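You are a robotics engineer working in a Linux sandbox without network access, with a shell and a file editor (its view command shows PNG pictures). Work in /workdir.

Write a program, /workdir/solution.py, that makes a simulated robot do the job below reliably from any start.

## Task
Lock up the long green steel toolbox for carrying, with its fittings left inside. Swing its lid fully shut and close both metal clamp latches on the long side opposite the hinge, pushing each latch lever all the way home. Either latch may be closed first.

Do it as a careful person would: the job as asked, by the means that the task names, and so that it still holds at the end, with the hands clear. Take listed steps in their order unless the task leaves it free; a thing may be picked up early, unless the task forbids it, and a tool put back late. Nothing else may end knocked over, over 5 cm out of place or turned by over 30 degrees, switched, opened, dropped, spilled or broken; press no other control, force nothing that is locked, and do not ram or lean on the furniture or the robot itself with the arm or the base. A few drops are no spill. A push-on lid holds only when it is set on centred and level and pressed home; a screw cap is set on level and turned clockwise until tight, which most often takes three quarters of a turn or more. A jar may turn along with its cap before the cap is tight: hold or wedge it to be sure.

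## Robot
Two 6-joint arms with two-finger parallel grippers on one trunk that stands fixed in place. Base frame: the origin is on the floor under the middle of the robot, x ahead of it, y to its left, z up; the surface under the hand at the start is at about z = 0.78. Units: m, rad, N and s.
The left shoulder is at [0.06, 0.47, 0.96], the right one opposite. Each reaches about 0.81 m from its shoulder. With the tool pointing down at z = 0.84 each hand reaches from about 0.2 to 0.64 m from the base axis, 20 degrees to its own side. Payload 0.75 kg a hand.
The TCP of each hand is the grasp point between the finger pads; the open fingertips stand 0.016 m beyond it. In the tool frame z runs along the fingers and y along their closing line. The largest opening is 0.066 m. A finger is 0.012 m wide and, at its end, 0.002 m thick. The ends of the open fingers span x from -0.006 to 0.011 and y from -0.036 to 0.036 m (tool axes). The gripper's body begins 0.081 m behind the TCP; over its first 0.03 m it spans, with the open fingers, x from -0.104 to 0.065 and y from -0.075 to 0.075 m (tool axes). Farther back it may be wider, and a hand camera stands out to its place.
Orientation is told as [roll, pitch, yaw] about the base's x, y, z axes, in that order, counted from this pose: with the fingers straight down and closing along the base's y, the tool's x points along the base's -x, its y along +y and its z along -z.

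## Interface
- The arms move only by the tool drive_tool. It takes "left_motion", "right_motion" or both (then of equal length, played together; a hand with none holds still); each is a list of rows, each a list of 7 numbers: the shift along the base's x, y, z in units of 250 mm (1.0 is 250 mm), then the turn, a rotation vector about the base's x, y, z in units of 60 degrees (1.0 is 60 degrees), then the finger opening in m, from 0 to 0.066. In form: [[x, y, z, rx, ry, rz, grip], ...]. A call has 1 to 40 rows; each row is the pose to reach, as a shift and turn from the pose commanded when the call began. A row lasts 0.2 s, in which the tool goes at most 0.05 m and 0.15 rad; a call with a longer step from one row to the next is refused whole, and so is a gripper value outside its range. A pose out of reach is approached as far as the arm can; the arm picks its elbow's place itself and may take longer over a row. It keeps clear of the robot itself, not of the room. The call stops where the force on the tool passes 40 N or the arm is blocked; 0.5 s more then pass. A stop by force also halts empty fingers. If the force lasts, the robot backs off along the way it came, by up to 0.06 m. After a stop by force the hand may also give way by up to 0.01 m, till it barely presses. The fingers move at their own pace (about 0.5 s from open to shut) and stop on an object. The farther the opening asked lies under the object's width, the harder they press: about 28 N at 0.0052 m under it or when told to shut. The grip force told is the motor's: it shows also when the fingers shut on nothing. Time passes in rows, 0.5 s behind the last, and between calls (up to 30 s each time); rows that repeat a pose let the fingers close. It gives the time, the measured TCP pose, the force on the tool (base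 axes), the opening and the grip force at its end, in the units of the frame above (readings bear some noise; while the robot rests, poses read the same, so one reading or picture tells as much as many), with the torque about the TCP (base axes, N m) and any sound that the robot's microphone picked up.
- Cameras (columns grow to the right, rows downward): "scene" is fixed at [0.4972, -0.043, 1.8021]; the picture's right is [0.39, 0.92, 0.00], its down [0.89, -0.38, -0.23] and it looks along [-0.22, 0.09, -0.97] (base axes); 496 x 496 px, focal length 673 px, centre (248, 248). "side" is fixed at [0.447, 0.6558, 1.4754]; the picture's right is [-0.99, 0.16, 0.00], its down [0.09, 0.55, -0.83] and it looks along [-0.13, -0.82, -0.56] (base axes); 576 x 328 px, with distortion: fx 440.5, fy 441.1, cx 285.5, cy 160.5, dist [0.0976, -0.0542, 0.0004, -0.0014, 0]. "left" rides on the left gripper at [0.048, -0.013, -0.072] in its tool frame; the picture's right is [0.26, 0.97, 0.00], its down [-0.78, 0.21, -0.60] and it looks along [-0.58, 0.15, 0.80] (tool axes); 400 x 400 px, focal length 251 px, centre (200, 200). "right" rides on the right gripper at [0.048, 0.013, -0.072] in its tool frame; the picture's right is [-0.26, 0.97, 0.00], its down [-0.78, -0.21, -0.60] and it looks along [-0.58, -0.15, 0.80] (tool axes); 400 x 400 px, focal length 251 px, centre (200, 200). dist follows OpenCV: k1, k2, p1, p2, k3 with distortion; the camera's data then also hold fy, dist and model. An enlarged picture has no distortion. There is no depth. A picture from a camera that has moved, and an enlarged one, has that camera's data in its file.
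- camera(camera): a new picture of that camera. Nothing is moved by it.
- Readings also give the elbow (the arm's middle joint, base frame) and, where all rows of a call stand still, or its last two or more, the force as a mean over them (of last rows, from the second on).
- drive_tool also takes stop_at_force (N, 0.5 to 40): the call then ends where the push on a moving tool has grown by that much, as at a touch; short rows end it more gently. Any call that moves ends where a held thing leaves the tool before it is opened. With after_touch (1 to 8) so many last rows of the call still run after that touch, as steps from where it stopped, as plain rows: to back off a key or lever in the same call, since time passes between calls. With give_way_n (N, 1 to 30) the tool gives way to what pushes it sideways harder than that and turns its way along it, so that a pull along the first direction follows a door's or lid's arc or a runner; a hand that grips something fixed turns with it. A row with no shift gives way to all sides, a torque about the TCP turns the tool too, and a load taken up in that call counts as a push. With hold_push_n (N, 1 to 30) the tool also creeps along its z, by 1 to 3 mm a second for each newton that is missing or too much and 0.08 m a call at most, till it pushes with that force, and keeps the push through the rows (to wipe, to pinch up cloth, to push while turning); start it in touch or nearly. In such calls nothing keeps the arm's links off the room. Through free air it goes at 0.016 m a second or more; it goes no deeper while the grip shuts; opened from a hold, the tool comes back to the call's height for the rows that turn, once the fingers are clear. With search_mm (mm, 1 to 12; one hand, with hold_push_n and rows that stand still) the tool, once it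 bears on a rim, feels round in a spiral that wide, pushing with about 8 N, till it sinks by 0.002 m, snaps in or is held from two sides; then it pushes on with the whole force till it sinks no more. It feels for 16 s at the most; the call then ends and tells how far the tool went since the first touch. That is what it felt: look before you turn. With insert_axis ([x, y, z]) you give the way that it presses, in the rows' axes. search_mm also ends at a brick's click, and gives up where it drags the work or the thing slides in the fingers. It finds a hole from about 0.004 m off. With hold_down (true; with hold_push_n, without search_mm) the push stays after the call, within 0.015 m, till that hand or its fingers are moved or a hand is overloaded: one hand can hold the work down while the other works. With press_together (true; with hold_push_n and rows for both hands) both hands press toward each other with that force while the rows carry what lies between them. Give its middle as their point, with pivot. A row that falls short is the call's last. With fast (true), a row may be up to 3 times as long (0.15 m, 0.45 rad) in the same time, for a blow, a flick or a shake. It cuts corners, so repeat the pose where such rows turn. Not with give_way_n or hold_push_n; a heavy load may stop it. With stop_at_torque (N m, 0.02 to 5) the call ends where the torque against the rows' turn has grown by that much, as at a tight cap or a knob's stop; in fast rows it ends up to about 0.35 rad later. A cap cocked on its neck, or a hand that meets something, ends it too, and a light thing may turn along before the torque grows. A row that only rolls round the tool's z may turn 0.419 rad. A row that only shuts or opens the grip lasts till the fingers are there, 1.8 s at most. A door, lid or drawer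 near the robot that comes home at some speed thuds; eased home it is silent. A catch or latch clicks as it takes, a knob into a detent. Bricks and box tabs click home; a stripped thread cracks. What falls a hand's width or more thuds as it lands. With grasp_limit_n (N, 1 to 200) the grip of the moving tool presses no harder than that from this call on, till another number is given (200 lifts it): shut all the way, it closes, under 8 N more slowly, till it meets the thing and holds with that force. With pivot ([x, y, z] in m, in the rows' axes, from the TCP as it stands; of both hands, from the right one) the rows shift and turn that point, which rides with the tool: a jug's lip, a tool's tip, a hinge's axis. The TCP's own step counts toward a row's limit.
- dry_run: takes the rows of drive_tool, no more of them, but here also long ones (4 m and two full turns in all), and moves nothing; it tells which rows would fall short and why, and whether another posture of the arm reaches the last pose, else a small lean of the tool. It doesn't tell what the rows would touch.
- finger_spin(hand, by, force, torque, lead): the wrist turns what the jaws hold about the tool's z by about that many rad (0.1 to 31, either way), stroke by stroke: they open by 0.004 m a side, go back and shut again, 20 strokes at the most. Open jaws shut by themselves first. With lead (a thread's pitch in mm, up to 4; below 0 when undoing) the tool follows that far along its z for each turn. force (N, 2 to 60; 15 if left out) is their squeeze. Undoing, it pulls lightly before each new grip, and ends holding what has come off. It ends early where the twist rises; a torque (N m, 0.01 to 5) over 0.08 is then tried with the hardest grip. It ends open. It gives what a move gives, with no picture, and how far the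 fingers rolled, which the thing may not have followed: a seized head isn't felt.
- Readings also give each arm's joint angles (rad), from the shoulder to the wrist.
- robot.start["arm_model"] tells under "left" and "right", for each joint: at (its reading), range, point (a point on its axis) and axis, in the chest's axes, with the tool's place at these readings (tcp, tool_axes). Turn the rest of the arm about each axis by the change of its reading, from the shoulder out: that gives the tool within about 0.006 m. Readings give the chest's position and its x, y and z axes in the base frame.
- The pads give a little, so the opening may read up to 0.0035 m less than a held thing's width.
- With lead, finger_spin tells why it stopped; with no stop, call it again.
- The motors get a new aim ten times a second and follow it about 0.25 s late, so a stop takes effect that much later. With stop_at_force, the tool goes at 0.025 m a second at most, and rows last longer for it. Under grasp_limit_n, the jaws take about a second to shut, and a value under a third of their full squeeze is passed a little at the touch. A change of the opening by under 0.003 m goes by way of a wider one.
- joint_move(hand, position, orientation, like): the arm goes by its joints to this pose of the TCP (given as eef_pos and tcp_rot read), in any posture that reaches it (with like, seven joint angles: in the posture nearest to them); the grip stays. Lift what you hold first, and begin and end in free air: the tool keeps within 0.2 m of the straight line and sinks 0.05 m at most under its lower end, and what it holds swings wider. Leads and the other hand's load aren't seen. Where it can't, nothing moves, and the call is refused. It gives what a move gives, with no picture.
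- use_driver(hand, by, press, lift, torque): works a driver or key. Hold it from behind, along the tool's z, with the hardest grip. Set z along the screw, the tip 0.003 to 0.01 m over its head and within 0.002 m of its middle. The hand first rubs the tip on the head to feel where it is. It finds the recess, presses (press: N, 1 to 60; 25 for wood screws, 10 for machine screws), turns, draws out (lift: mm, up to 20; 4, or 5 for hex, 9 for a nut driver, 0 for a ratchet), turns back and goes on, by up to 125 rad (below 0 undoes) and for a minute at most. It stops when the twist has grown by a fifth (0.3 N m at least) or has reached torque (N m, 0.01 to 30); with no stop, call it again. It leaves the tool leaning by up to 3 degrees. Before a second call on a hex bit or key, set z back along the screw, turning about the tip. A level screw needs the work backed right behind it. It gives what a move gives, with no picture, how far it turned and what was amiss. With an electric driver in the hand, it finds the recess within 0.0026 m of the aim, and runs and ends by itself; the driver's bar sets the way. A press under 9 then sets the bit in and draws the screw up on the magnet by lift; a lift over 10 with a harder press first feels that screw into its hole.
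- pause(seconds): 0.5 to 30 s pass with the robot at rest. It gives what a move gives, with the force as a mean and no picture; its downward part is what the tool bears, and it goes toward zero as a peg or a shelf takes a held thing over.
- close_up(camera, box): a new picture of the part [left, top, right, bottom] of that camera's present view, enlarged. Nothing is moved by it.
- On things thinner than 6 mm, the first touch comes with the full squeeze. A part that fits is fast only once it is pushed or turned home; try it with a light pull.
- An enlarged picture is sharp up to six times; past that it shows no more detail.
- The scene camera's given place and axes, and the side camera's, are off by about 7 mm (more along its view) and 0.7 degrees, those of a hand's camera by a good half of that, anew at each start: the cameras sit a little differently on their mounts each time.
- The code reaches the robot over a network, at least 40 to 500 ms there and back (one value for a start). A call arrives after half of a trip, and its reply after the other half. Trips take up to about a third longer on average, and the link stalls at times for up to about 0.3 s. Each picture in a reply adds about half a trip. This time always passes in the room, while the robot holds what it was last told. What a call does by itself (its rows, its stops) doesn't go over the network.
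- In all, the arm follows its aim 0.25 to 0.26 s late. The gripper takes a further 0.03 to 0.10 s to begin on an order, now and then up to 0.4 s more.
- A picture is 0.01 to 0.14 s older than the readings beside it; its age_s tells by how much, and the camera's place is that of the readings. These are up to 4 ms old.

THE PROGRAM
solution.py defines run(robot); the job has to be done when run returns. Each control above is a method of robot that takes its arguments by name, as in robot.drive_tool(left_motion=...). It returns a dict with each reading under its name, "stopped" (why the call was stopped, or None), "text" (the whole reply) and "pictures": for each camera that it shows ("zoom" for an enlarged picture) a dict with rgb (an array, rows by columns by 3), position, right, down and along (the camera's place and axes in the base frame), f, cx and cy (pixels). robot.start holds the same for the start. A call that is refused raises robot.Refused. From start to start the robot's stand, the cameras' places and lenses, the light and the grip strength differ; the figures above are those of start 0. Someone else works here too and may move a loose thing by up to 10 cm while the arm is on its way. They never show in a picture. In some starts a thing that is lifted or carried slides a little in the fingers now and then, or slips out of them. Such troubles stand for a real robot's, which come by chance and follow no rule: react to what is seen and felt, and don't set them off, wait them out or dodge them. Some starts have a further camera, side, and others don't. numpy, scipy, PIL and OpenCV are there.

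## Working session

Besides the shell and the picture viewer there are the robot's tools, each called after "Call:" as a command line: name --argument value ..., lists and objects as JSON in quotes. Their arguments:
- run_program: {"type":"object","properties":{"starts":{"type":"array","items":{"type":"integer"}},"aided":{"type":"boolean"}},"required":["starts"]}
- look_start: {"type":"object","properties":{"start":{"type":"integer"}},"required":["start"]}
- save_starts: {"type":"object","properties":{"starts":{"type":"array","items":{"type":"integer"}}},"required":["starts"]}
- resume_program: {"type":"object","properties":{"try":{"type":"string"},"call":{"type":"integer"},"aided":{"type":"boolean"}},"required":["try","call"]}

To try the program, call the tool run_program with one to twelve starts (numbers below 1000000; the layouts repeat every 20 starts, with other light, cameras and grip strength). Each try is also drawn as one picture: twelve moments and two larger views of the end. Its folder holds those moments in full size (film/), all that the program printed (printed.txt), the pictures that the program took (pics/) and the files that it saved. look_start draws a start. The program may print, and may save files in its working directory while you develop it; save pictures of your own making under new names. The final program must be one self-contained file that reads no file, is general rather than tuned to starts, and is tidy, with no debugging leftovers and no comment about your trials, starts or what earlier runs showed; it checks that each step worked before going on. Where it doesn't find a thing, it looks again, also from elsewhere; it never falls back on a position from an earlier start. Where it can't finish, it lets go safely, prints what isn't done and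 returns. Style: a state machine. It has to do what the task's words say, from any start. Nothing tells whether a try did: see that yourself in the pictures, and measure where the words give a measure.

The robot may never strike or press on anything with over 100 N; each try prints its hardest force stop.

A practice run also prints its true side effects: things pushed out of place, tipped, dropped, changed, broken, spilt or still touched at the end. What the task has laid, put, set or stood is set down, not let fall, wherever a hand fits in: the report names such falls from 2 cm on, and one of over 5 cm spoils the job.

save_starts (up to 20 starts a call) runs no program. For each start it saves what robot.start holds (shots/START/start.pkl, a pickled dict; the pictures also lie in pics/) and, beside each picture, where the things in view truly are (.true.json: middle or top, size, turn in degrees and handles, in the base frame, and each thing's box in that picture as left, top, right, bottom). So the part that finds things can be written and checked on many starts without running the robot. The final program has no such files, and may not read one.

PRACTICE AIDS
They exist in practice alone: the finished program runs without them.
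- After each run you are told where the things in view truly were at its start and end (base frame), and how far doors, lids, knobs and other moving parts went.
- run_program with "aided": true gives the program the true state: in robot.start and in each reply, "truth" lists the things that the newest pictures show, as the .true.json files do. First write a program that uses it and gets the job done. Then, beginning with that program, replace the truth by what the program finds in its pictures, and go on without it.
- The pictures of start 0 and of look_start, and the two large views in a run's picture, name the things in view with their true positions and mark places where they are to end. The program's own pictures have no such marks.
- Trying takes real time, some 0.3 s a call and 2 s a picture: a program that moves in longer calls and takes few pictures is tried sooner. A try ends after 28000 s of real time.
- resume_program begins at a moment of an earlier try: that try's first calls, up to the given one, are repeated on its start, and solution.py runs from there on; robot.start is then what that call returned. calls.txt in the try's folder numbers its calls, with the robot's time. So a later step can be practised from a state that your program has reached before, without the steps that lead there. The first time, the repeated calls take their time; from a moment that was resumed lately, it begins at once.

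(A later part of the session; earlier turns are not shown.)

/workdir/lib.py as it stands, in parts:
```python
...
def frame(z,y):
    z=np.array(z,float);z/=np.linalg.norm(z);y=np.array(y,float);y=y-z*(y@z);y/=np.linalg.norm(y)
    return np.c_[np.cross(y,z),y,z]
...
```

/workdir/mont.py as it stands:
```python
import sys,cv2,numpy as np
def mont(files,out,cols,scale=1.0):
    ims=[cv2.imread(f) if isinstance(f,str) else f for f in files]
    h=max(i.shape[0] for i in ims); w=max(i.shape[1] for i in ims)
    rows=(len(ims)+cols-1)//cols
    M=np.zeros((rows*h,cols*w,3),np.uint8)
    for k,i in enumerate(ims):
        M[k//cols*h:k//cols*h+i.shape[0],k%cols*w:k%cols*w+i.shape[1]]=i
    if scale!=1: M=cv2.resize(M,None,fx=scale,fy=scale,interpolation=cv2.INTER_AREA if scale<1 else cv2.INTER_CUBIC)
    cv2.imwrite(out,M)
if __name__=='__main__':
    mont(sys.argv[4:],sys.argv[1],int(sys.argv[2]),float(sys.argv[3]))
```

View /workdir/v/a.png

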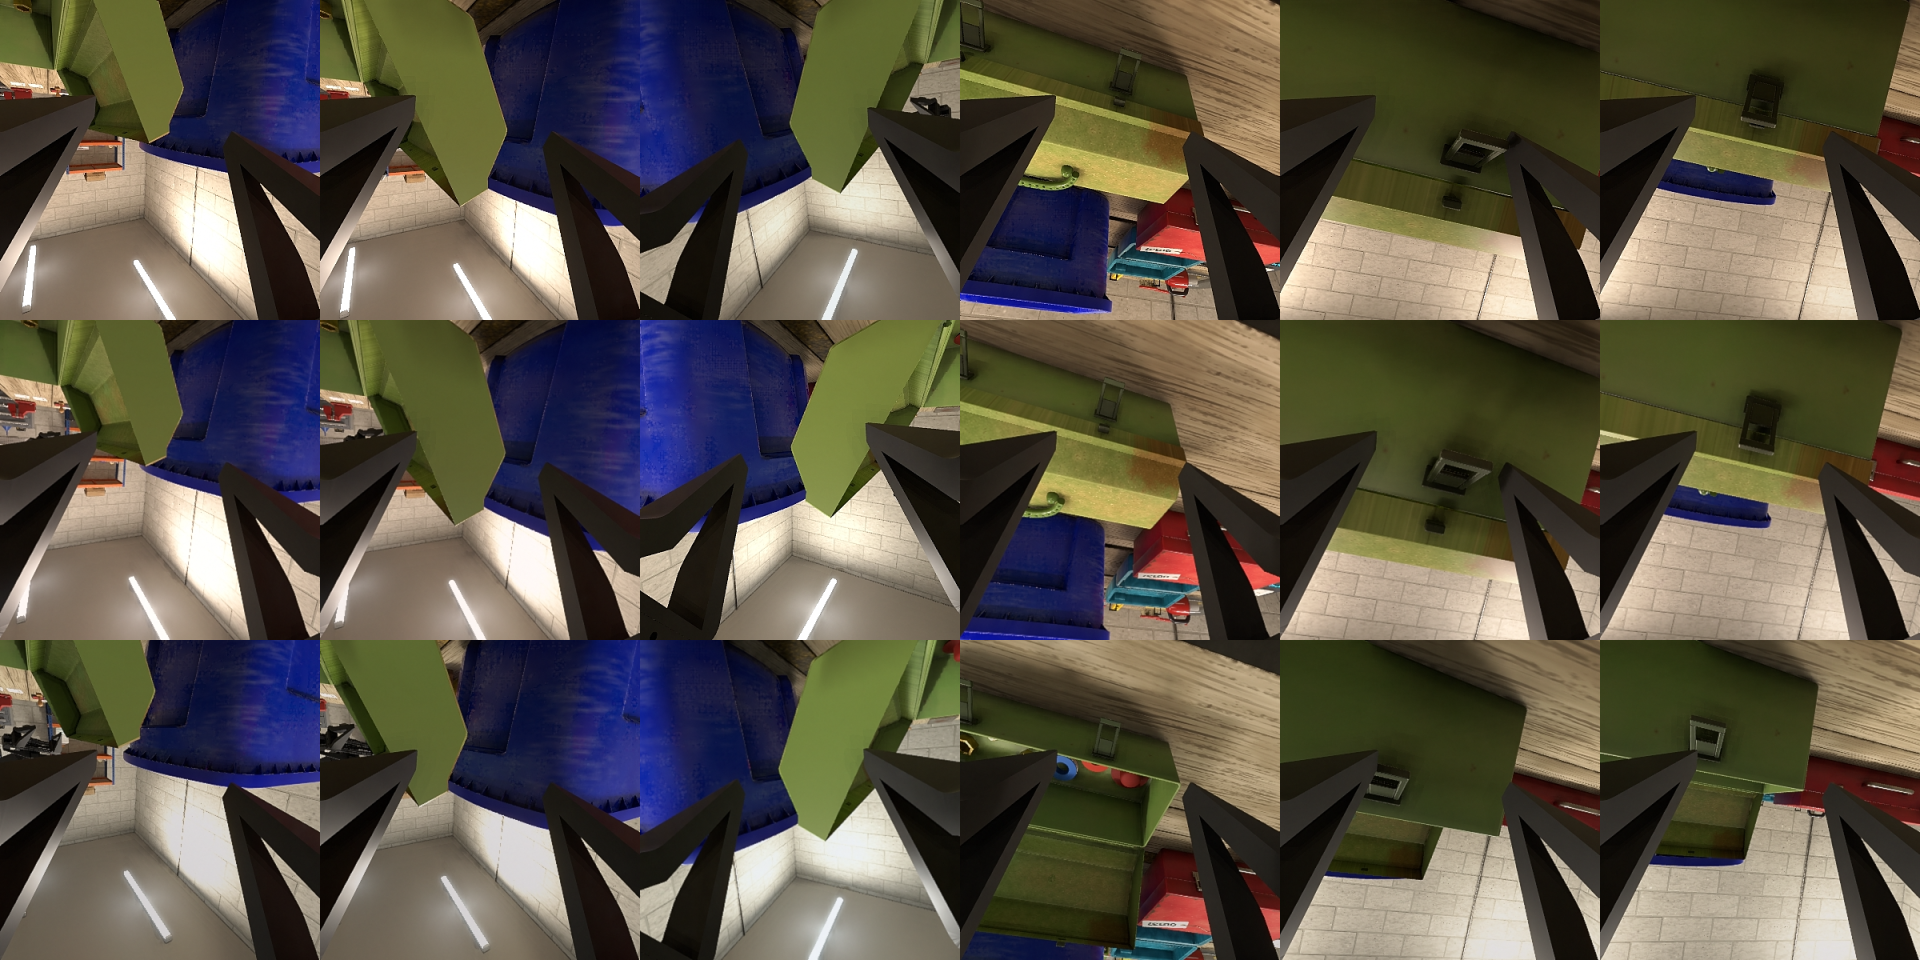

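```bash
cd /workdir; cat > vision.py <<'E'
from dataclasses import dataclass, field

import cv2
import numpy as np
from scipy.spatial.transform import Rotation as Rot

EX, EY, EZ = np.eye(3)

# ---------------------------------------------------------------------------
# The toolbox. Its frame: origin in the middle of its foot, x from the latches
# to the hinge, y along it, z up. Angles are in degrees, 0 is shut.
# ---------------------------------------------------------------------------
BENCH_Z = 0.78
HALF_X, HALF_Y, RIM_Z = 0.071, 0.187, 0.112
HINGE = np.array([0.072, 0.0, RIM_Z])
LID_PROFILE = [(0.001, 0.001), (0.143, 0.001), (0.143, 0.026),
               (0.110, 0.058), (0.034, 0.058), (0.001, 0.026)]
LID_OPEN = 115.0
LATCH_Y = {"left": 0.085, "right": -0.075}
LEVER_LENGTH, LEVER_WIDTH, LEVER_OPEN = 0.038, 0.024, 110.0
PAINT, METAL = 1, 2


def on_lid(angle, out, up, y=0.0):
    """The point of the lid `out` from its hinge and `up` from its rim."""
    s, c = np.sin(np.radians(angle)), np.cos(np.radians(angle))
    return HINGE + [up * s - out * c, y, out * s + up * c]


def on_lever(side, angle, along, off=0.0):
    """The point `along` a latch lever from its pin and `off` its outer face."""
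    s, c = np.sin(np.radians(angle)), np.cos(np.radians(angle))
    return np.array([-0.077 - along * s - off * c, LATCH_Y[side], 0.096 + along * c - off * s])


def prism(section, half, stuff, name, open_face=None):
    """Faces and edges of a cross-section drawn out along y to both sides."""
    a, b = np.array(section) - half * EY, np.array(section) + half * EY
    faces, edges = [a, b], []
    for i in range(len(a)):
        j = (i + 1) % len(a)
        if i != open_face:
            faces.append(np.array([a[i], a[j], b[j], b[i]]))
        edges += [(a[i], a[j]), (b[i], b[j]), (a[i], b[i])]
    return [(f, stuff) for f in faces], [(p, q, name) for p, q in edges]


def toolbox_shape(lid, levers):
    """Faces and edges of the toolbox; `levers` gives the angle of each one drawn."""
    body = [(-HALF_X, 0, RIM_Z), (HALF_X, 0, RIM_Z), (HALF_X, 0, 0), (-HALF_X, 0, 0)]
    parts = [prism(body, HALF_Y, PAINT, "body", 0),
             prism([on_lid(lid, *p) for p in LID_PROFILE], HALF_Y, PAINT, "lid", 0)]
    for side, y in LATCH_Y.items():
        keeper = [(0.143, 0.009), (0.151, 0.009), (0.151, 0.016), (0.143, 0.016)]
        plate = [(-0.071, y, 0.088), (-0.074, y, 0.088), (-0.074, y, 0.104), (-0.071, y, 0.104)]
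        parts.append(prism([on_lid(lid, *p, y) for p in keeper], 0.006, METAL, "keeper"))
        parts.append(prism(plate, 0.014, METAL, "plate"))
    for side, angle in levers.items():
        bar = [(0, -0.002), (LEVER_LENGTH, -0.002), (LEVER_LENGTH, 0.002), (0, 0.002)]
        parts.append(prism([on_lever(side, angle, *p) for p in bar], LEVER_WIDTH / 2, METAL, side))
    return [f for faces, _ in parts for f in faces], [e for _, edges in parts for e in edges]


def first_hit(faces, origin, rays):
    """For each ray: at what multiple of it the first face lies, and that face's stuff."""
    reach, stuff = np.full(len(rays), np.inf), np.zeros(len(rays), int)
    for corners, face_stuff in faces:
        sides = np.roll(corners, -1, axis=0) - corners
        normal = np.cross(sides[0], sides[1])
        inward = np.cross(normal, sides)
        t = (corners[0] - origin) @ normal / (rays @ normal + 1e-18)
        inside = ((origin + t[:, None] * rays) @ inward.T >= (corners * inward).sum(1)).all(1)
        nearer = inside & (t > 0) & (t < reach)
        reach[nearer], stuff[nearer] = t[nearer], face_stuff
    return reach, stuff


@dataclass
class Pose:
    """A rigid placement: axes (as columns) and origin."""
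    axes: np.ndarray
    origin: np.ndarray

    def __call__(self, points):
        return np.asarray(points) @ self.axes.T + self.origin

    def __matmul__(self, other):
        return Pose(self.axes @ other.axes, self(other.origin))

    @property
    def inverse(self):
        return Pose(self.axes.T, -self.axes.T @ self.origin)

    @property
    def yaw(self):
        return np.arctan2(-self.axes[0, 1], self.axes[1, 1])


def on_bench(x, y, yaw):
    return Pose(Rot.from_rotvec(yaw * EZ).as_matrix(), np.array([x, y, BENCH_Z]))


# ---------------------------------------------------------------------------
# Pictures, and the fit of the toolbox's edges to them
# ---------------------------------------------------------------------------
BLURS = (6.0, 3.0, 1.2)
CHANCE = 0.25       # edge strength that speaks neither for nor against a fit


class View:
    """A picture with its camera, and maps of brightness and of green paint."""

    def __init__(self, picture, hidden=()):
        rgb = picture["rgb"]
        self.f, self.centre = picture["f"], np.array([picture["cx"], picture["cy"]]) - 0.5
        if picture.get("dist") is not None:
            ideal = np.array([[self.f, 0, self.centre[0]], [0, self.f, self.centre[1]], [0, 0, 1]])
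            lens = ideal.copy()
            lens[1, 1] = picture.get("fy", self.f)
            rgb = cv2.undistort(rgb, lens, np.array(picture["dist"], float), None, ideal)
        axes = np.array([picture["right"], picture["down"], picture["along"]], float).T
        self.camera = Pose(Rot.from_matrix(axes).as_matrix(), np.array(picture["position"], float))
        self.rgb = rgb
        self.size = np.array(rgb.shape[1::-1])
        self.logs = np.log(cv2.GaussianBlur(rgb.astype(np.float32), (0, 0), 0.7) + 10)
        r, g, b = np.moveaxis(self.logs, 2, 0)
        self.green = np.minimum(g - 0.6 * r - 0.4 * b, 2 * (g - b))
        self.free = np.ones(rgb.shape[:2], np.uint8)
        for outline in hidden:
            cv2.fillPoly(self.free, [np.int32(outline)], 0)
        self.free = cv2.erode(self.free, np.ones((7, 7)), borderValue=0)
        maps = np.dstack([(r + g) / 2, np.clip(self.green, 0.05, 0.35)])
        self.slopes = {blur: self._slopes(maps, blur) for blur in BLURS}

    def _slopes(self, maps, blur):
        """Gradients, scaled so that a step in a map reads as its height."""
        free = self.free[..., None].astype(np.float32)
        smooth = cv2.GaussianBlur(maps * free, (0, 0), blur)
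        smooth /= cv2.GaussianBlur(free, (0, 0), blur)[..., None] + 1e-4
        dy, dx = np.gradient(smooth, axis=(0, 1))
        return 2.5 * blur * np.dstack([dx, dy])

    def pixels(self, points):
        """Pixels of points given in the camera's frame."""
        return self.f * points[..., :2] / np.maximum(points[..., 2:], 1e-3) + self.centre

    def rays(self, pixels):
        return np.c_[(pixels - self.centre) / self.f, np.ones(len(pixels))]

    def look_up(self, table, pixels):
        """Values of a map at pixels, and which of these pixels are in plain view."""
        u, v = np.moveaxis(np.clip(np.rint(pixels), 0, self.size - 1).astype(int), -1, 0)
        return table[v, u], self.free[v, u] > 0

    def strength(self, edges, pixels, blur):
        """How well (0 to 1) the picture bears out each edge point if it lies at `pixels`."""
        slopes, free = self.look_up(self.slopes[blur], pixels)
        nx, ny = edges.normals.T
        light, paint = (slopes[..., k] * nx + slopes[..., k + 2] * ny for k in (0, 1))
        light_along, paint_along = (slopes[..., k] * ny - slopes[..., k + 2] * nx for k in (0, 1))
        light = np.maximum(np.abs(light) - np.abs(light_along), 0)
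        outline = np.maximum(paint - np.abs(paint_along), 0)
        step = np.where(edges.outline, 3 * outline, light + np.abs(paint))
        return np.where(free, step / (step + 0.15), CHANCE), free


@dataclass
class Edges:
    """Points on the edges that a camera can see; outline normals point at the paint."""
    points: np.ndarray
    normals: np.ndarray
    outline: np.ndarray
    parts: np.ndarray
    weights: np.ndarray


def visible_edges(view, shape, pose, margin=0):
    """Edge points of `shape`, evenly spread over the picture and a margin round it."""
    faces, lines = shape
    to_camera = view.camera.inverse @ pose
    found = []
    for p, q, part in lines:
        count = int(np.linalg.norm(q - p) / 0.001) + 3
        points = np.linspace(p, q, count)
        seen = to_camera(points)
        pixels = view.pixels(seen)
        steps = np.gradient(pixels, axis=0)
        lengths = np.linalg.norm(steps, axis=1) + 1e-9
        spacing = 6 if part in ("body", "lid") else 2
        keep = np.diff(np.floor(np.cumsum(lengths) / spacing + 0.5), prepend=0) > 0
        keep &= (seen[:, 2] > 0.02) & (pixels > -margin).all(1) & (pixels < view.size + margin).all(1)
        keep[[0, -1]] = False
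        normals = steps[:, ::-1] * [1, -1] / lengths[:, None]
        found.append((points[keep], pixels[keep], normals[keep], np.full(keep.sum(), part)))
    points, pixels, normals, parts = (np.concatenate(column) for column in zip(*found))
    eye, back = to_camera.inverse.origin, to_camera.axes
    reach, _ = first_hit(faces, eye, points - eye)
    ahead, behind = (first_hit(faces, eye, view.rays(pixels + k * normals) @ back)[1] for k in (1.5, -1.5))
    metal = ~np.isin(parts, ("body", "lid"))
    keep = (reach > 0.998) & np.where(metal, (ahead == METAL) != (behind == METAL),
                                      (ahead != METAL) & (behind != METAL) & (ahead + behind > 0))
    outline = ~metal & (ahead != behind)
    normals[behind > ahead] *= -1
    weights = np.where(outline, 1.5, 1.0)
    return Edges(points[keep], normals[keep], outline[keep], parts[keep], weights[keep])


@dataclass
class Fit:
    pose: Pose
    score: float        # summed evidence beyond chance
    support: float      # share of the edge points in view that lie on an edge of the picture


class Fitter:
    """Seeks the toolbox's pose near a guess; `spread` is the guess's standard error
    along and about the base's axes, the turns being about `pivot`."""

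    def __init__(self, view, shape, guess, pivot, spread):
        self.view, self.shape, self.guess = view, shape, guess
        self.pivot, self.spread = np.asarray(pivot), np.asarray(spread)
        self.random = np.random.default_rng(0)

    def pose(self, x):
        turn = Rot.from_rotvec(x[3:] * self.spread[3:]).as_matrix()
        return Pose(turn, self.pivot - turn @ self.pivot + x[:3] * self.spread[:3]) @ self.guess

    def pixels(self, edges, xs):
        camera, xs = self.view.camera, np.atleast_2d(xs) * self.spread
        turns = camera.axes.T @ Rot.from_rotvec(xs[:, 3:]).as_matrix()
        shifts = (self.pivot + xs[:, :3] - camera.origin) @ camera.axes
        points = (self.guess(edges.points) - self.pivot) @ turns.transpose(0, 2, 1) + shifts[:, None]
        return self.view.pixels(points)

    def scores(self, edges, xs, blur):
        evidence = [(self.view.strength(edges, self.pixels(edges, some), blur)[0] - CHANCE) @ edges.weights
                    for some in np.array_split(xs, len(xs) // 200 + 1)]
        return np.concatenate(evidence) - 0.5 * (xs ** 2).sum(1)

    def candidates(self, count):
        """Distinct likely poses, from a swarm that climbs ever sharper edge maps."""
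        edges = visible_edges(self.view, self.shape, self.guess, margin=60)
        xs = 1.2 * self.random.standard_normal((3000, 6))
        xs[0] = 0
        scores = self.scores(edges, xs, BLURS[0])
        xs = xs[np.argsort(-scores)[:40]]
        for blur, step in [(BLURS[0], 0.35)] * 3 + [(BLURS[0], 0.2)] * 2 + [(BLURS[1], 0.15)] * 3:
            tries = xs[:, None] + step * self.random.standard_normal((len(xs), 20, 6))
            tries[:, 0] = xs
            scores = self.scores(edges, tries.reshape(-1, 6), blur).reshape(len(xs), -1)
            xs, scores = tries[np.arange(len(xs)), scores.argmax(1)], scores.max(1)
        chosen = []
        for x in xs[np.argsort(-scores)]:
            if all(np.linalg.norm(x - other) > 0.7 for other in chosen):
                chosen.append(x)
        return chosen[:count]

    def snap(self, x):
        """Draws the edges onto the strongest steps near them, by robust least squares."""
        for reach in (12, 8, 5, 3):
            edges = visible_edges(self.view, self.shape, self.pose(x))
            if len(edges.points) < 20:
                return Fit(self.pose(x), 0.0, 0.0)
            offsets = np.arange(-reach, reach + 1.0)
            for _ in range(2):
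                start = self.pixels(edges, x)[0]
                strength, free = self.view.strength(edges, start + offsets[:, None, None] * edges.normals, BLURS[2])
                liking = (strength * free * np.exp(-0.3 * (offsets[:, None] / reach) ** 2)) ** 8 + 1e-12
                near = liking * (np.abs(offsets[:, None] - offsets[liking.argmax(0)]) < 2)
                wanted = offsets @ near / near.sum(0)
                trust = edges.weights * np.clip((strength * free).max(0) - CHANCE, 0, None) * free[reach]
                across = ((self.pixels(edges, x + 0.01 * np.eye(6)) - start) * edges.normals).sum(2).T / 0.01
                move = np.zeros(6)
                for _ in range(5):
                    w = trust / (1 + ((across @ move - wanted) / (0.35 * reach)) ** 2) ** 2 / 4
                    move = np.linalg.solve(across.T * w @ across + np.eye(6), across.T * w @ wanted - x)
                x = x + move
        pixels = self.pixels(edges, x)[0] + np.arange(-1, 2)[:, None, None] * edges.normals
        strength, free = self.view.strength(edges, pixels, BLURS[2])
        strength, weights = strength.max(0), edges.weights * free[1]
        support = (strength > 0.4) @ weights / max(weights.sum(), 60)
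        return Fit(self.pose(x), (strength - CHANCE) @ weights - 0.5 * x @ x, support)

    def best(self):
        return max((self.snap(x) for x in self.candidates(5)), key=lambda fit: fit.score)
E
cat > vt.py <<'E'
from vision import *
import pickle,time,json,glob
from mont import mont
np.set_printoptions(suppress=True,linewidth=170,precision=3)
def overlay(view,shape,pose,k=2,gamma=.7):
    im=cv2.resize(((view.rgb[:,:,::-1]/255.)**gamma*255).astype(np.uint8),None,fx=k,fy=k,interpolation=cv2.INTER_CUBIC)
    e=visible_edges(view,shape,pose);px=view.pixels((view.camera.inverse@pose)(e.points))
    s,free=view.strength(e,px,1.2)
    for p,o,f in zip(px,e.outline,free):
        if f: cv2.circle(im,tuple(int(round(v)) for v in (p+.5)*k-.5),1,(0,0,255) if o else (255,0,255),-1)
    return im
def truth_pose(T):
    b=T['hip-roof toolbox'];ax=T['green toolbox lid']['axis']
    return on_bench(*b['centre'][:2],np.arctan2(-ax[0],ax[1]))
E
cat > t.py <<'E'
from vt import *
ims=[]
for s in range(20):
    st=pickle.load(open(f'shots/{s}/start.pkl','rb'))
    T={t['name']:t for t in json.load(open(f'shots/{s}/pics/000_scene.true.json'))['things']}
    tp=truth_pose(T);line=''
    for c in('scene','side'):
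        t0=time.time();v=View(st['pictures'][c]);shape=toolbox_shape(115,{'left':110,'right':110})
        g=on_bench(tp.origin[0]+.02,tp.origin[1]-.02,.1)
        f=Fitter(v,shape,g,g([0,0,.1]),[.025,.025,.008,.012,.012,.15]).best()
        line+=f' {c} {((f.pose([0,0,.1])-tp([0,0,.1]))*1000).round(0)} {np.degrees(f.pose.yaw):.1f} sc {f.score:.0f} sup {f.support:.2f} {time.time()-t0:.1f}s'
        if s in(0,10) : ims.append(overlay(v,shape,f.pose))
    print(s,line)
mont(ims,'v/a.png',2,.8)
E
python3 t.py
```

```text
0  scene [2. 3. 3.] -0.1 sc 276 sup 0.80 4.4s side [-2. 11. -0.] -0.1 sc 161 sup 0.81 3.0s
1  scene [-11.   7. -15.] -0.2 sc 287 sup 0.89 3.5s side [ 4.  5. -5.] 0.5 sc 122 sup 0.81 2.3s
2  scene [-7. -5. -3.] -0.3 sc 289 sup 0.82 2.6s side [-1. -1.  7.] 0.1 sc 173 sup 0.82 2.3s
3  scene [-9.  3.  3.] 0.5 sc 221 sup 0.87 2.3s side [-7.  3.  0.] -0.4 sc 200 sup 0.94 2.7s
4  scene [ -9.  25. -13.] 0.2 sc 271 sup 0.88 3.4s side [ 5. -8.  1.] -0.1 sc 194 sup 0.90 3.8s
5  scene [11.  2.  2.] 0.2 sc 187 sup 0.80 2.9s side [-0. -5. -2.] 0.0 sc 182 sup 0.89 1.9s
6  scene [ 7. -4.  2.] 0.5 sc 270 sup 0.81 2.4s side [-5. -3. -3.] 0.2 sc 183 sup 0.87 2.1s
7  scene [-3.  4.  8.] -0.1 sc 248 sup 0.88 2.0s side [ -2. -14.  -3.] -0.2 sc 166 sup 0.82 1.9s
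8  scene [ -9. -13.   2.] 0.0 sc 264 sup 0.91 2.1s side [-5.  5.  1.] 0.1 sc 165 sup 0.85 1.7s
9  scene [-0. 11.  7.] 0.0 sc 253 sup 0.73 2.3s side [-1.  2.  4.] 0.2 sc 182 sup 0.89 2.0s
10  scene [13. -2. -6.] 0.8 sc 268 sup 0.87 2.4s side [-2. -0.  6.] -0.0 sc 167 sup 0.88 3.0s
11  scene [-8. 13. -4.] 0.1 sc 290 sup 0.89 3.8s side [-0.  1. -2.] 0.2 sc 164 sup 0.83 2.9s
12  scene [-0. -7.  3.] 0.2 sc 295 sup 0.87 4.0s side [-2. -3. -1.] -0.4 sc 169 sup 0.90 2.0s
13  scene [  0. -12.   2.] -0.4 sc 234 sup 0.84 2.0s side [ 1. -4. -6.] -0.5 sc 197 sup 0.94 1.7s
14  scene [-4.  1. -2.] -0.3 sc 226 sup 0.84 2.1s side [-4. -5. -3.] 0.0 sc 190 sup 0.86 1.7s
15  scene [ -5. -16.  -5.] -0.8 sc 274 sup 0.79 2.5s side [  2. -11.   2.] 0.1 sc 149 sup 0.81 1.7s
16  scene [ 1. -3.  6.] 0.2 sc 260 sup 0.88 2.4s side [-7. -5. -0.] 0.9 sc 111 sup 0.77 1.5s
17  scene [-0.  6.  7.] -0.4 sc 265 sup 0.78 2.6s side [-4.  0. -4.] 0.2 sc 155 sup 0.86 2.0s
18  scene [-3.  8. -5.] 0.1 sc 265 sup 0.75 2.4s side [ 1. 10. -2.] 0.1 sc 153 sup 0.84 1.8s
19  scene [10.  4. -4.] -0.4 sc 276 sup 0.77 2.4s side [ 1.  1. -3.] 0.5 sc 131 sup 0.86 1.9s
```

View /workdir/v/a.png

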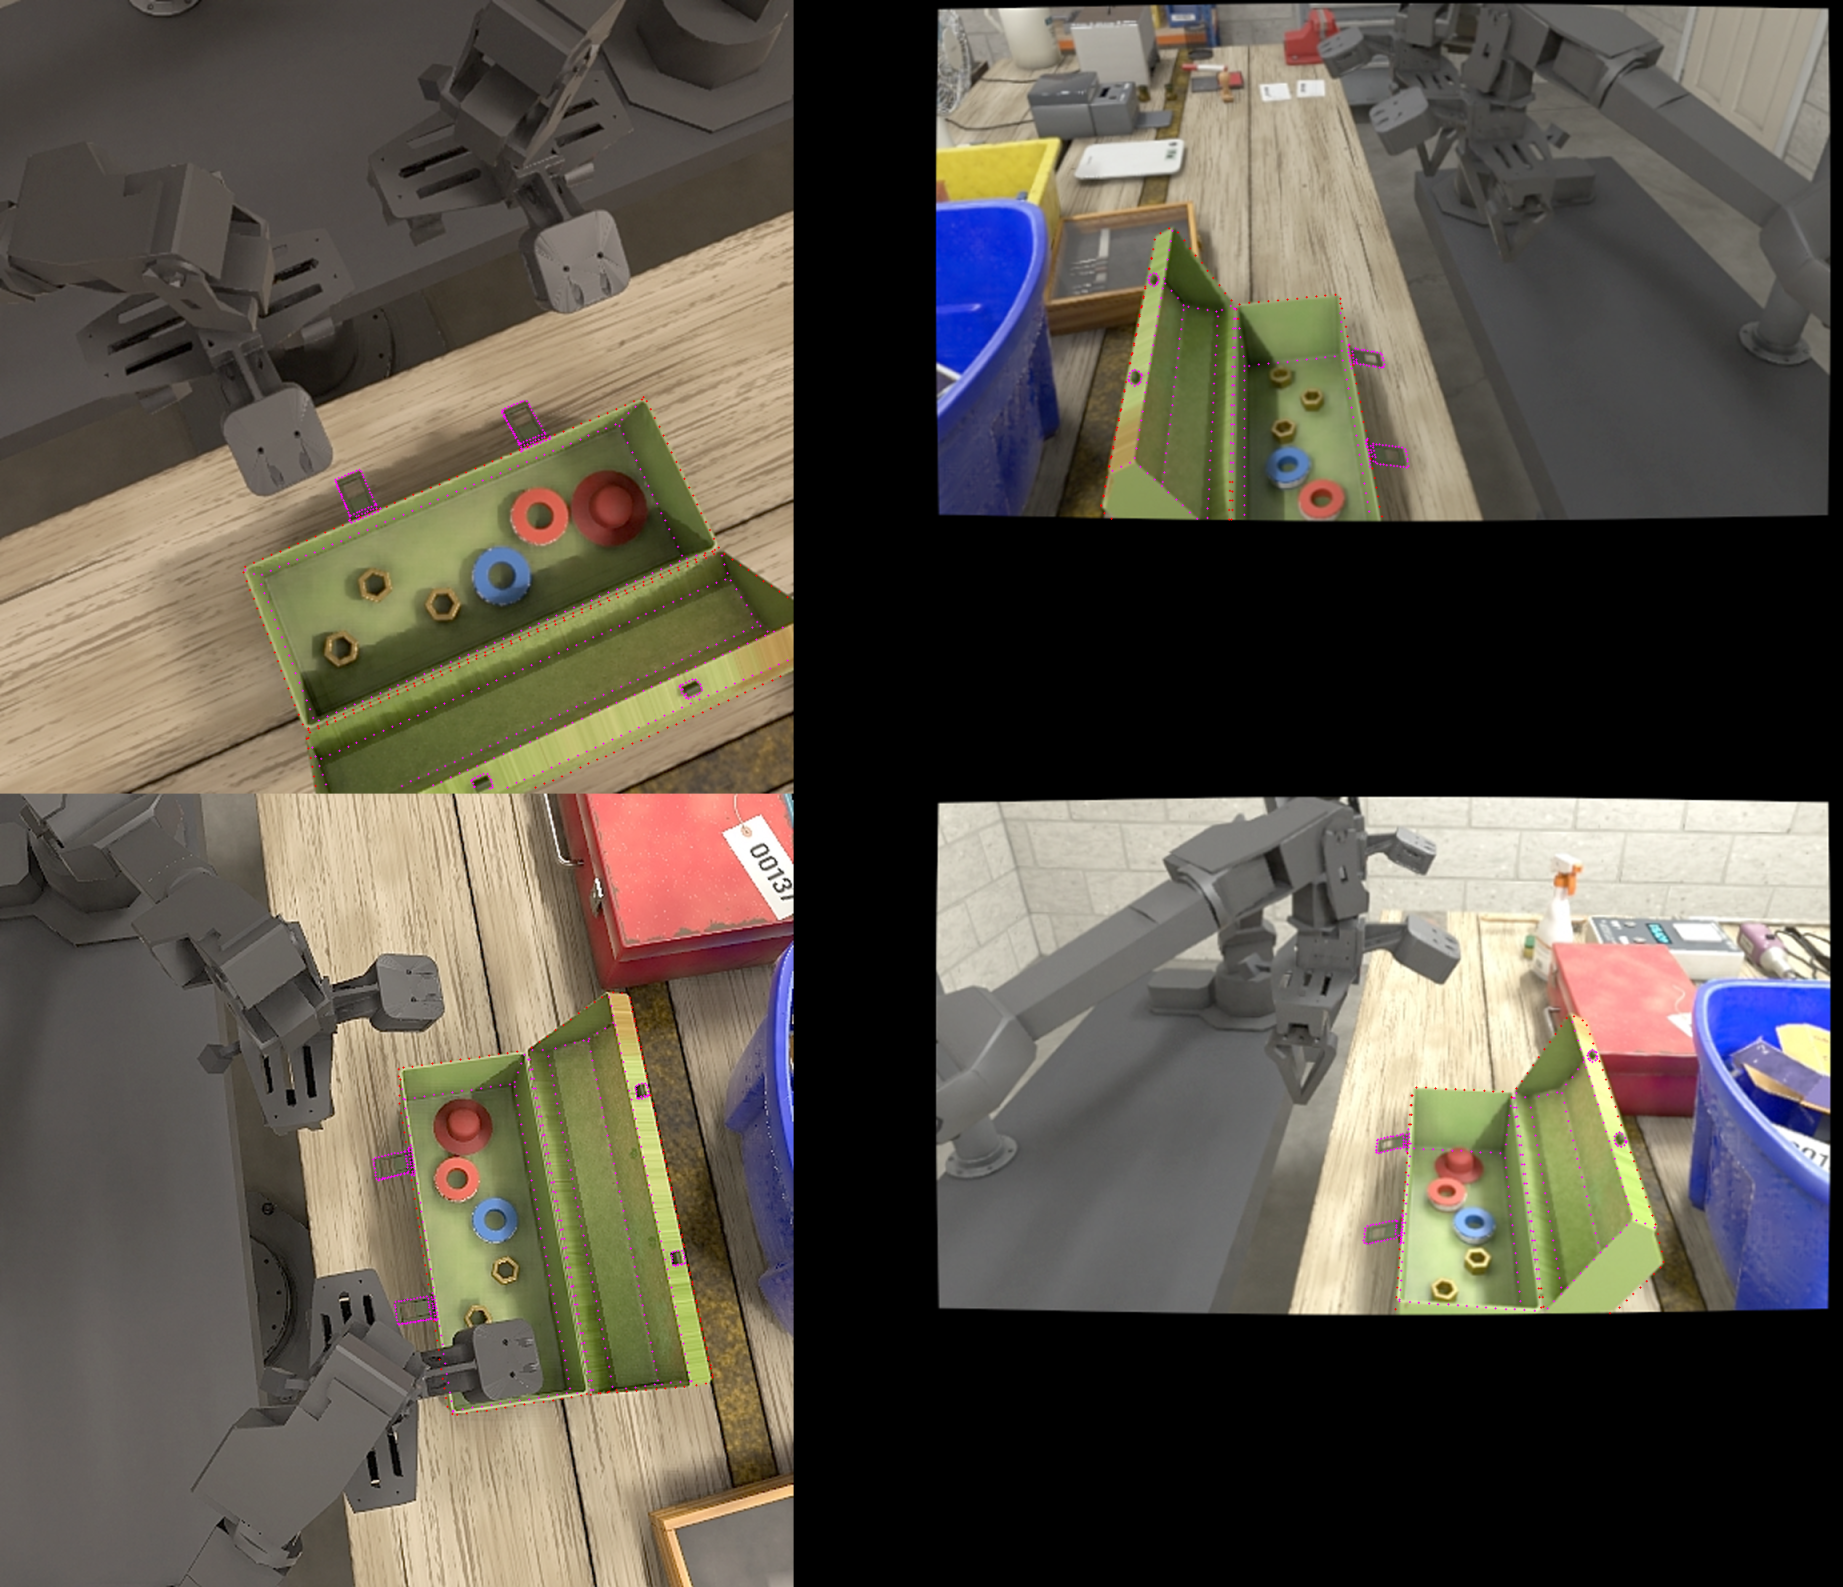

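```bash
cd /workdir && ls && cat lib.py && cat exp.py
```

```text
exp.py
kin.py
lib.py
meas.py
mont.py
pics
runs
shots
solution.py
start0
t.py
tab.py
v
vision.py
vt.py
import numpy as np, time
from scipy.spatial.transform import Rotation as Rot, Slerp
R0=np.diag([-1.,1,-1])
def frame(z,y):
    z=np.array(z,float);z/=np.linalg.norm(z);y=np.array(y,float);y=y-z*(y@z);y/=np.linalg.norm(y)
    return np.c_[np.cross(y,z),y,z]
class Rig:
    def __init__(s,robot):
        s.r=robot; s.o=robot.start; s.cmd={}; s.grip={}; s.T={}
        s.take(robot.start)
        for h in('left','right'):
            s.cmd[h]=s.pose(h); s.grip[h]=0.066 if s.o[h+'_grip_width']>0.06 else (0 if s.o[h+'_grip_width']<0.003 else s.o[h+'_grip_width'])
    def take(s,o):
        if 'left_eef_pos' in o: s.o=o
        for t in o.get('truth',[]): s.T[t['name']]=t
        return o
    def pose(s,h):
        return np.array(s.o[h+'_eef_pos']),Rot.from_euler('xyz',s.o[h+'_tcp_rot']).as_matrix()@R0
    def rows(s,h,way,step,turn):
        p0,r0=s.cmd[h]; p,r=p0,r0; out=[]
        for P,A,g in way:
            P=np.array(P,float);rv=Rot.from_matrix(A@r.T).as_rotvec()
            n=max(1,int(np.ceil(max(np.linalg.norm(P-p)/step,np.linalg.norm(rv)/turn))))
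            for k in range(1,n+1):
                out.append((p+(P-p)*k/n,Rot.from_rotvec(rv*k/n).as_matrix()@r,g))
            p,r=P,A
        return out
    def go(s,h,way,step=0.03,turn=0.12,say='',**kw):
        pts=s.rows(h,way,step,turn)
        while pts:
            part,pts=pts[:40],pts[40:]
            p0,r0=s.cmd[h]
            rows=[[*((P-p0)/.25),*(Rot.from_matrix(A@r0.T).as_rotvec()/np.radians(60)),g] for P,A,g in part]
            o=s.take(s.r.drive_tool(**{h+'_motion':[[float(v) for v in r] for r in rows]},**kw))
            s.grip[h]=part[-1][2]
            want=part[-1][:2]
            if o['stopped']:
                s.cmd[h]=s.pose(h); break
            s.cmd[h]=want
        s.report(h,say,want,o)
        return o
    def both(s,ways,step=0.03,turn=0.12,say='',**kw):
        pts={h:s.rows(h,w,step,turn) for h,w in ways.items()}
        n=max(len(p) for p in pts.values())
        for p in pts.values(): p+=[p[-1]]*(n-len(p))
        for k in range(0,n,40):
            arg={}
            for h,p in pts.items():
                p0,r0=s.cmd[h]
                arg[h+'_motion']=[[float(v) for v in [*((P-p0)/.25),*(Rot.from_matrix(A@r0.T).as_rotvec()/np.radians(60)),g]] for P,A,g in p[k:k+40]]
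            o=s.take(s.r.drive_tool(**arg,**kw))
            for h,p in pts.items(): s.cmd[h]=s.pose(h) if o['stopped'] else p[k:k+40][-1][:2]
            if o['stopped']: break
        for h,p in pts.items(): s.report(h,say,p[-1][:2],o)
        return o
    def report(s,h,say,want,o):
        p,r=s.pose(h)
        extra=[l for l in o['text'].split('\n') if not l.startswith(('left_','right_','chest','t:','left joints','right joints'))]
        print(f"[{say}] t={o['t']} {h} p={p.round(4)} err={((p-want[0])*1000).round(1)} rerr={np.degrees(Rot.from_matrix(r@want[1].T).as_rotvec()).round(1)} F={o[h+'_wrist_force']} g={o[h+'_grip_width']} {s.state()} {o['stopped'] or ''} {extra or ''}")
    def state(s):
        T=s.T
        if not T: return ''
        g=lambda k,f: T.get(k,{}).get(f)
        return f"lid={g('green toolbox lid','now')} R={g('front green toolbox latch','now')} L={g('rear green toolbox latch','now')} box={g('hip-roof toolbox','centre')},{g('hip-roof toolbox','yaw')}"
    def cam(s,c):
        return s.take(s.r.camera(camera=c))['pictures'][c]
    def zoom(s,c,p,half):
        k=s.r.start['pictures'].get(c) if c in('scene','side') and 'pictures' in s.r.start and c in s.r.start['pictures'] else s.cam(c)
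        d=np.array(p)-k['position'];z=d@k['along'];u=k['cx']+k['f']*(d@k['right'])/z;v=k['cy']+k['f']*(d@k['down'])/z
        r=k['f']*half/z;H,W=k['rgb'].shape[:2];ru=r*W/H
        u=np.clip(u,ru,W-ru);v=np.clip(v,r,H-r)
        return s.take(s.r.close_up(camera=c,box=[int(u-ru),int(v-r),int(u+ru),int(v+r)]))['pictures']['zoom']
def lidpt(hinge,a,e,n):
    a=np.radians(a);return np.array(hinge)+e*np.array([-np.cos(a),0,np.sin(a)])+n*np.array([np.sin(a),0,np.cos(a)])
def servo(g,h,P,A,grip,n=2,say='',**kw):
    g.go(h,[(P,A,grip)],say=say,**kw)
    for k in range(n):
        p,r=g.pose(h)
        if np.linalg.norm(p-P)<.0015: break
        g.go(h,[(g.cmd[h][0]+(P-p),A,grip)],say=say+' fix',**kw)
import pickle
def run(robot):
    g=Rig(robot); log=[]
    def snap(tag,c):
        p=g.cam(c); log.append(dict(tag=tag,cam=c,pic=p,pose=g.pose(c) if c in S else None,truth=dict(g.T),grip=g.o.get(c+'_grip_width'),q=g.o.get(c+'_joint angles')))
    H=np.array(g.T['green toolbox lid']['pivot']); y0=H[1]
    S={'left':1,'right':-1}
    A={h:frame((.45,-.8*s,-.4),(s,0,0)) for h,s in S.items()}
    def L(h,a,dy): return lidpt(H+[0,S[h]*(.187+dy),0],a,.105,.028)-.016*A[h][:,2]
    g.both({h:[([.30,y0+s*.30,1.12],R0,.066)] for h,s in S.items()},say='aside')
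    snap('aside','scene')
    g.both({h:[([.45,y0+s*.30,1.1],frame((.4,-.5*s,-1),(s,1,0)),.066),(L(h,115,.09)+[-.03,0,.04],A[h],.066)] for h,s in S.items()},say='far')
    for c in('left','right','scene'): snap('far',c)
    g.both({h:[(L(h,115,.04),A[h],.066)] for h,s in S.items()},say='near')
    for c in('left','right'): snap('near',c)
    g.both({h:[(L(h,115,.04),A[h],0)]*3+[(L(h,115,.01),A[h],0)] for h in S},step=.015,say='shut')
    for c in('left','right'): snap('tips',c)
    dy=-.01
    g.both({h:[(L(h,115,dy),A[h],0)] for h in S},step=.005,say=f'squeeze')
    g.both({h:[(L(h,b,dy),A[h],0) for b in np.linspace(115,10,22)[1:]] for h in S},step=.01,say=f'carry')
    g.both({h:[(L(h,b,dy),A[h],0) for b in np.linspace(10,-12,15)[1:]] for h in S},step=.01,say=f'seat')
    p={h:g.pose(h)[0] for h in S}
    g.both({h:[(p[h],A[h],0),(p[h]+[0,s*.03,0],A[h],0),(p[h]+[-.02,s*.07,.05],A[h],.066)] for h,s in S.items()},step=.008,say=f'off')
    for c in('left','right','scene'): snap('off',c)
    g.both({h:[([.36,y0+s*.28,1.08],frame((.2,-.3*s,-1),(s*.5,1,0)),.066),([.28,y0+s*.28,1.08],R0,.066)] for h,s in S.items()},say='park')
    snap('park','scene')
    for h,name in(('left','rear'),('right','front')):
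        t=g.T[name+' green toolbox latch']; Hh=np.array(t['pivot']); ey=-np.array(t['axis']); ex=np.cross(ey,[0,0,1]); ez=np.array([0,0,1.])
        def K(a,r):
            a=np.radians(a); return Hh+r*(-np.sin(a)*ex+np.cos(a)*ez)
        B=frame(.82*ex-.57*ez,ey)
        g.go(h,[(Hh-.06*ex+.15*ez,frame(.2*ex-ez,ey),.066)],say='above');snap('above',h)
        servo(g,h,K(110,.03)-.06*B[:,2],B,.066,n=1,say='standoff');snap('standoff',h)
        servo(g,h,K(110,.03)-.004*B[:,2],B,.066,n=1,say='at',step=.012);snap('at',h)
        g.go(h,[(*g.cmd[h],0)],grasp_limit_n=5,say='pinch');snap('pinch',h)
        for b in (85,60,35): servo(g,h,K(b,.03)-.004*B[:,2],B,0,n=1,say=f'a {b}',step=.01)
        g.go(h,[(*g.cmd[h],.066)],say='free');snap('free',h)
        P=Hh+.036*ez-.016*B[:,2]
        servo(g,h,P-.05*ex,B,.066,n=1,say='back',step=.012);snap('back',h)
        g.go(h,[(*g.cmd[h],0)],grasp_limit_n=200,say='shut')
        g.go(h,[(g.cmd[h][0]+.056*ex,B,0)],step=.004,say='push')
        g.go(h,[(g.cmd[h][0]-.056*ex,B,0),(g.cmd[h][0]-.06*ex,B,.066)],step=.02,say='back');snap('pushed',h)
        g.go(h,[(Hh-.06*ex+.15*ez,frame(.2*ex-ez,ey),.066)],say='above');snap('above2',h)
        g.go(h,[([.28,y0+S[h]*.28,1.08],R0,.066)],say='park')
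    snap('end','scene')
    pickle.dump(log,open('log.pkl','wb'))
```

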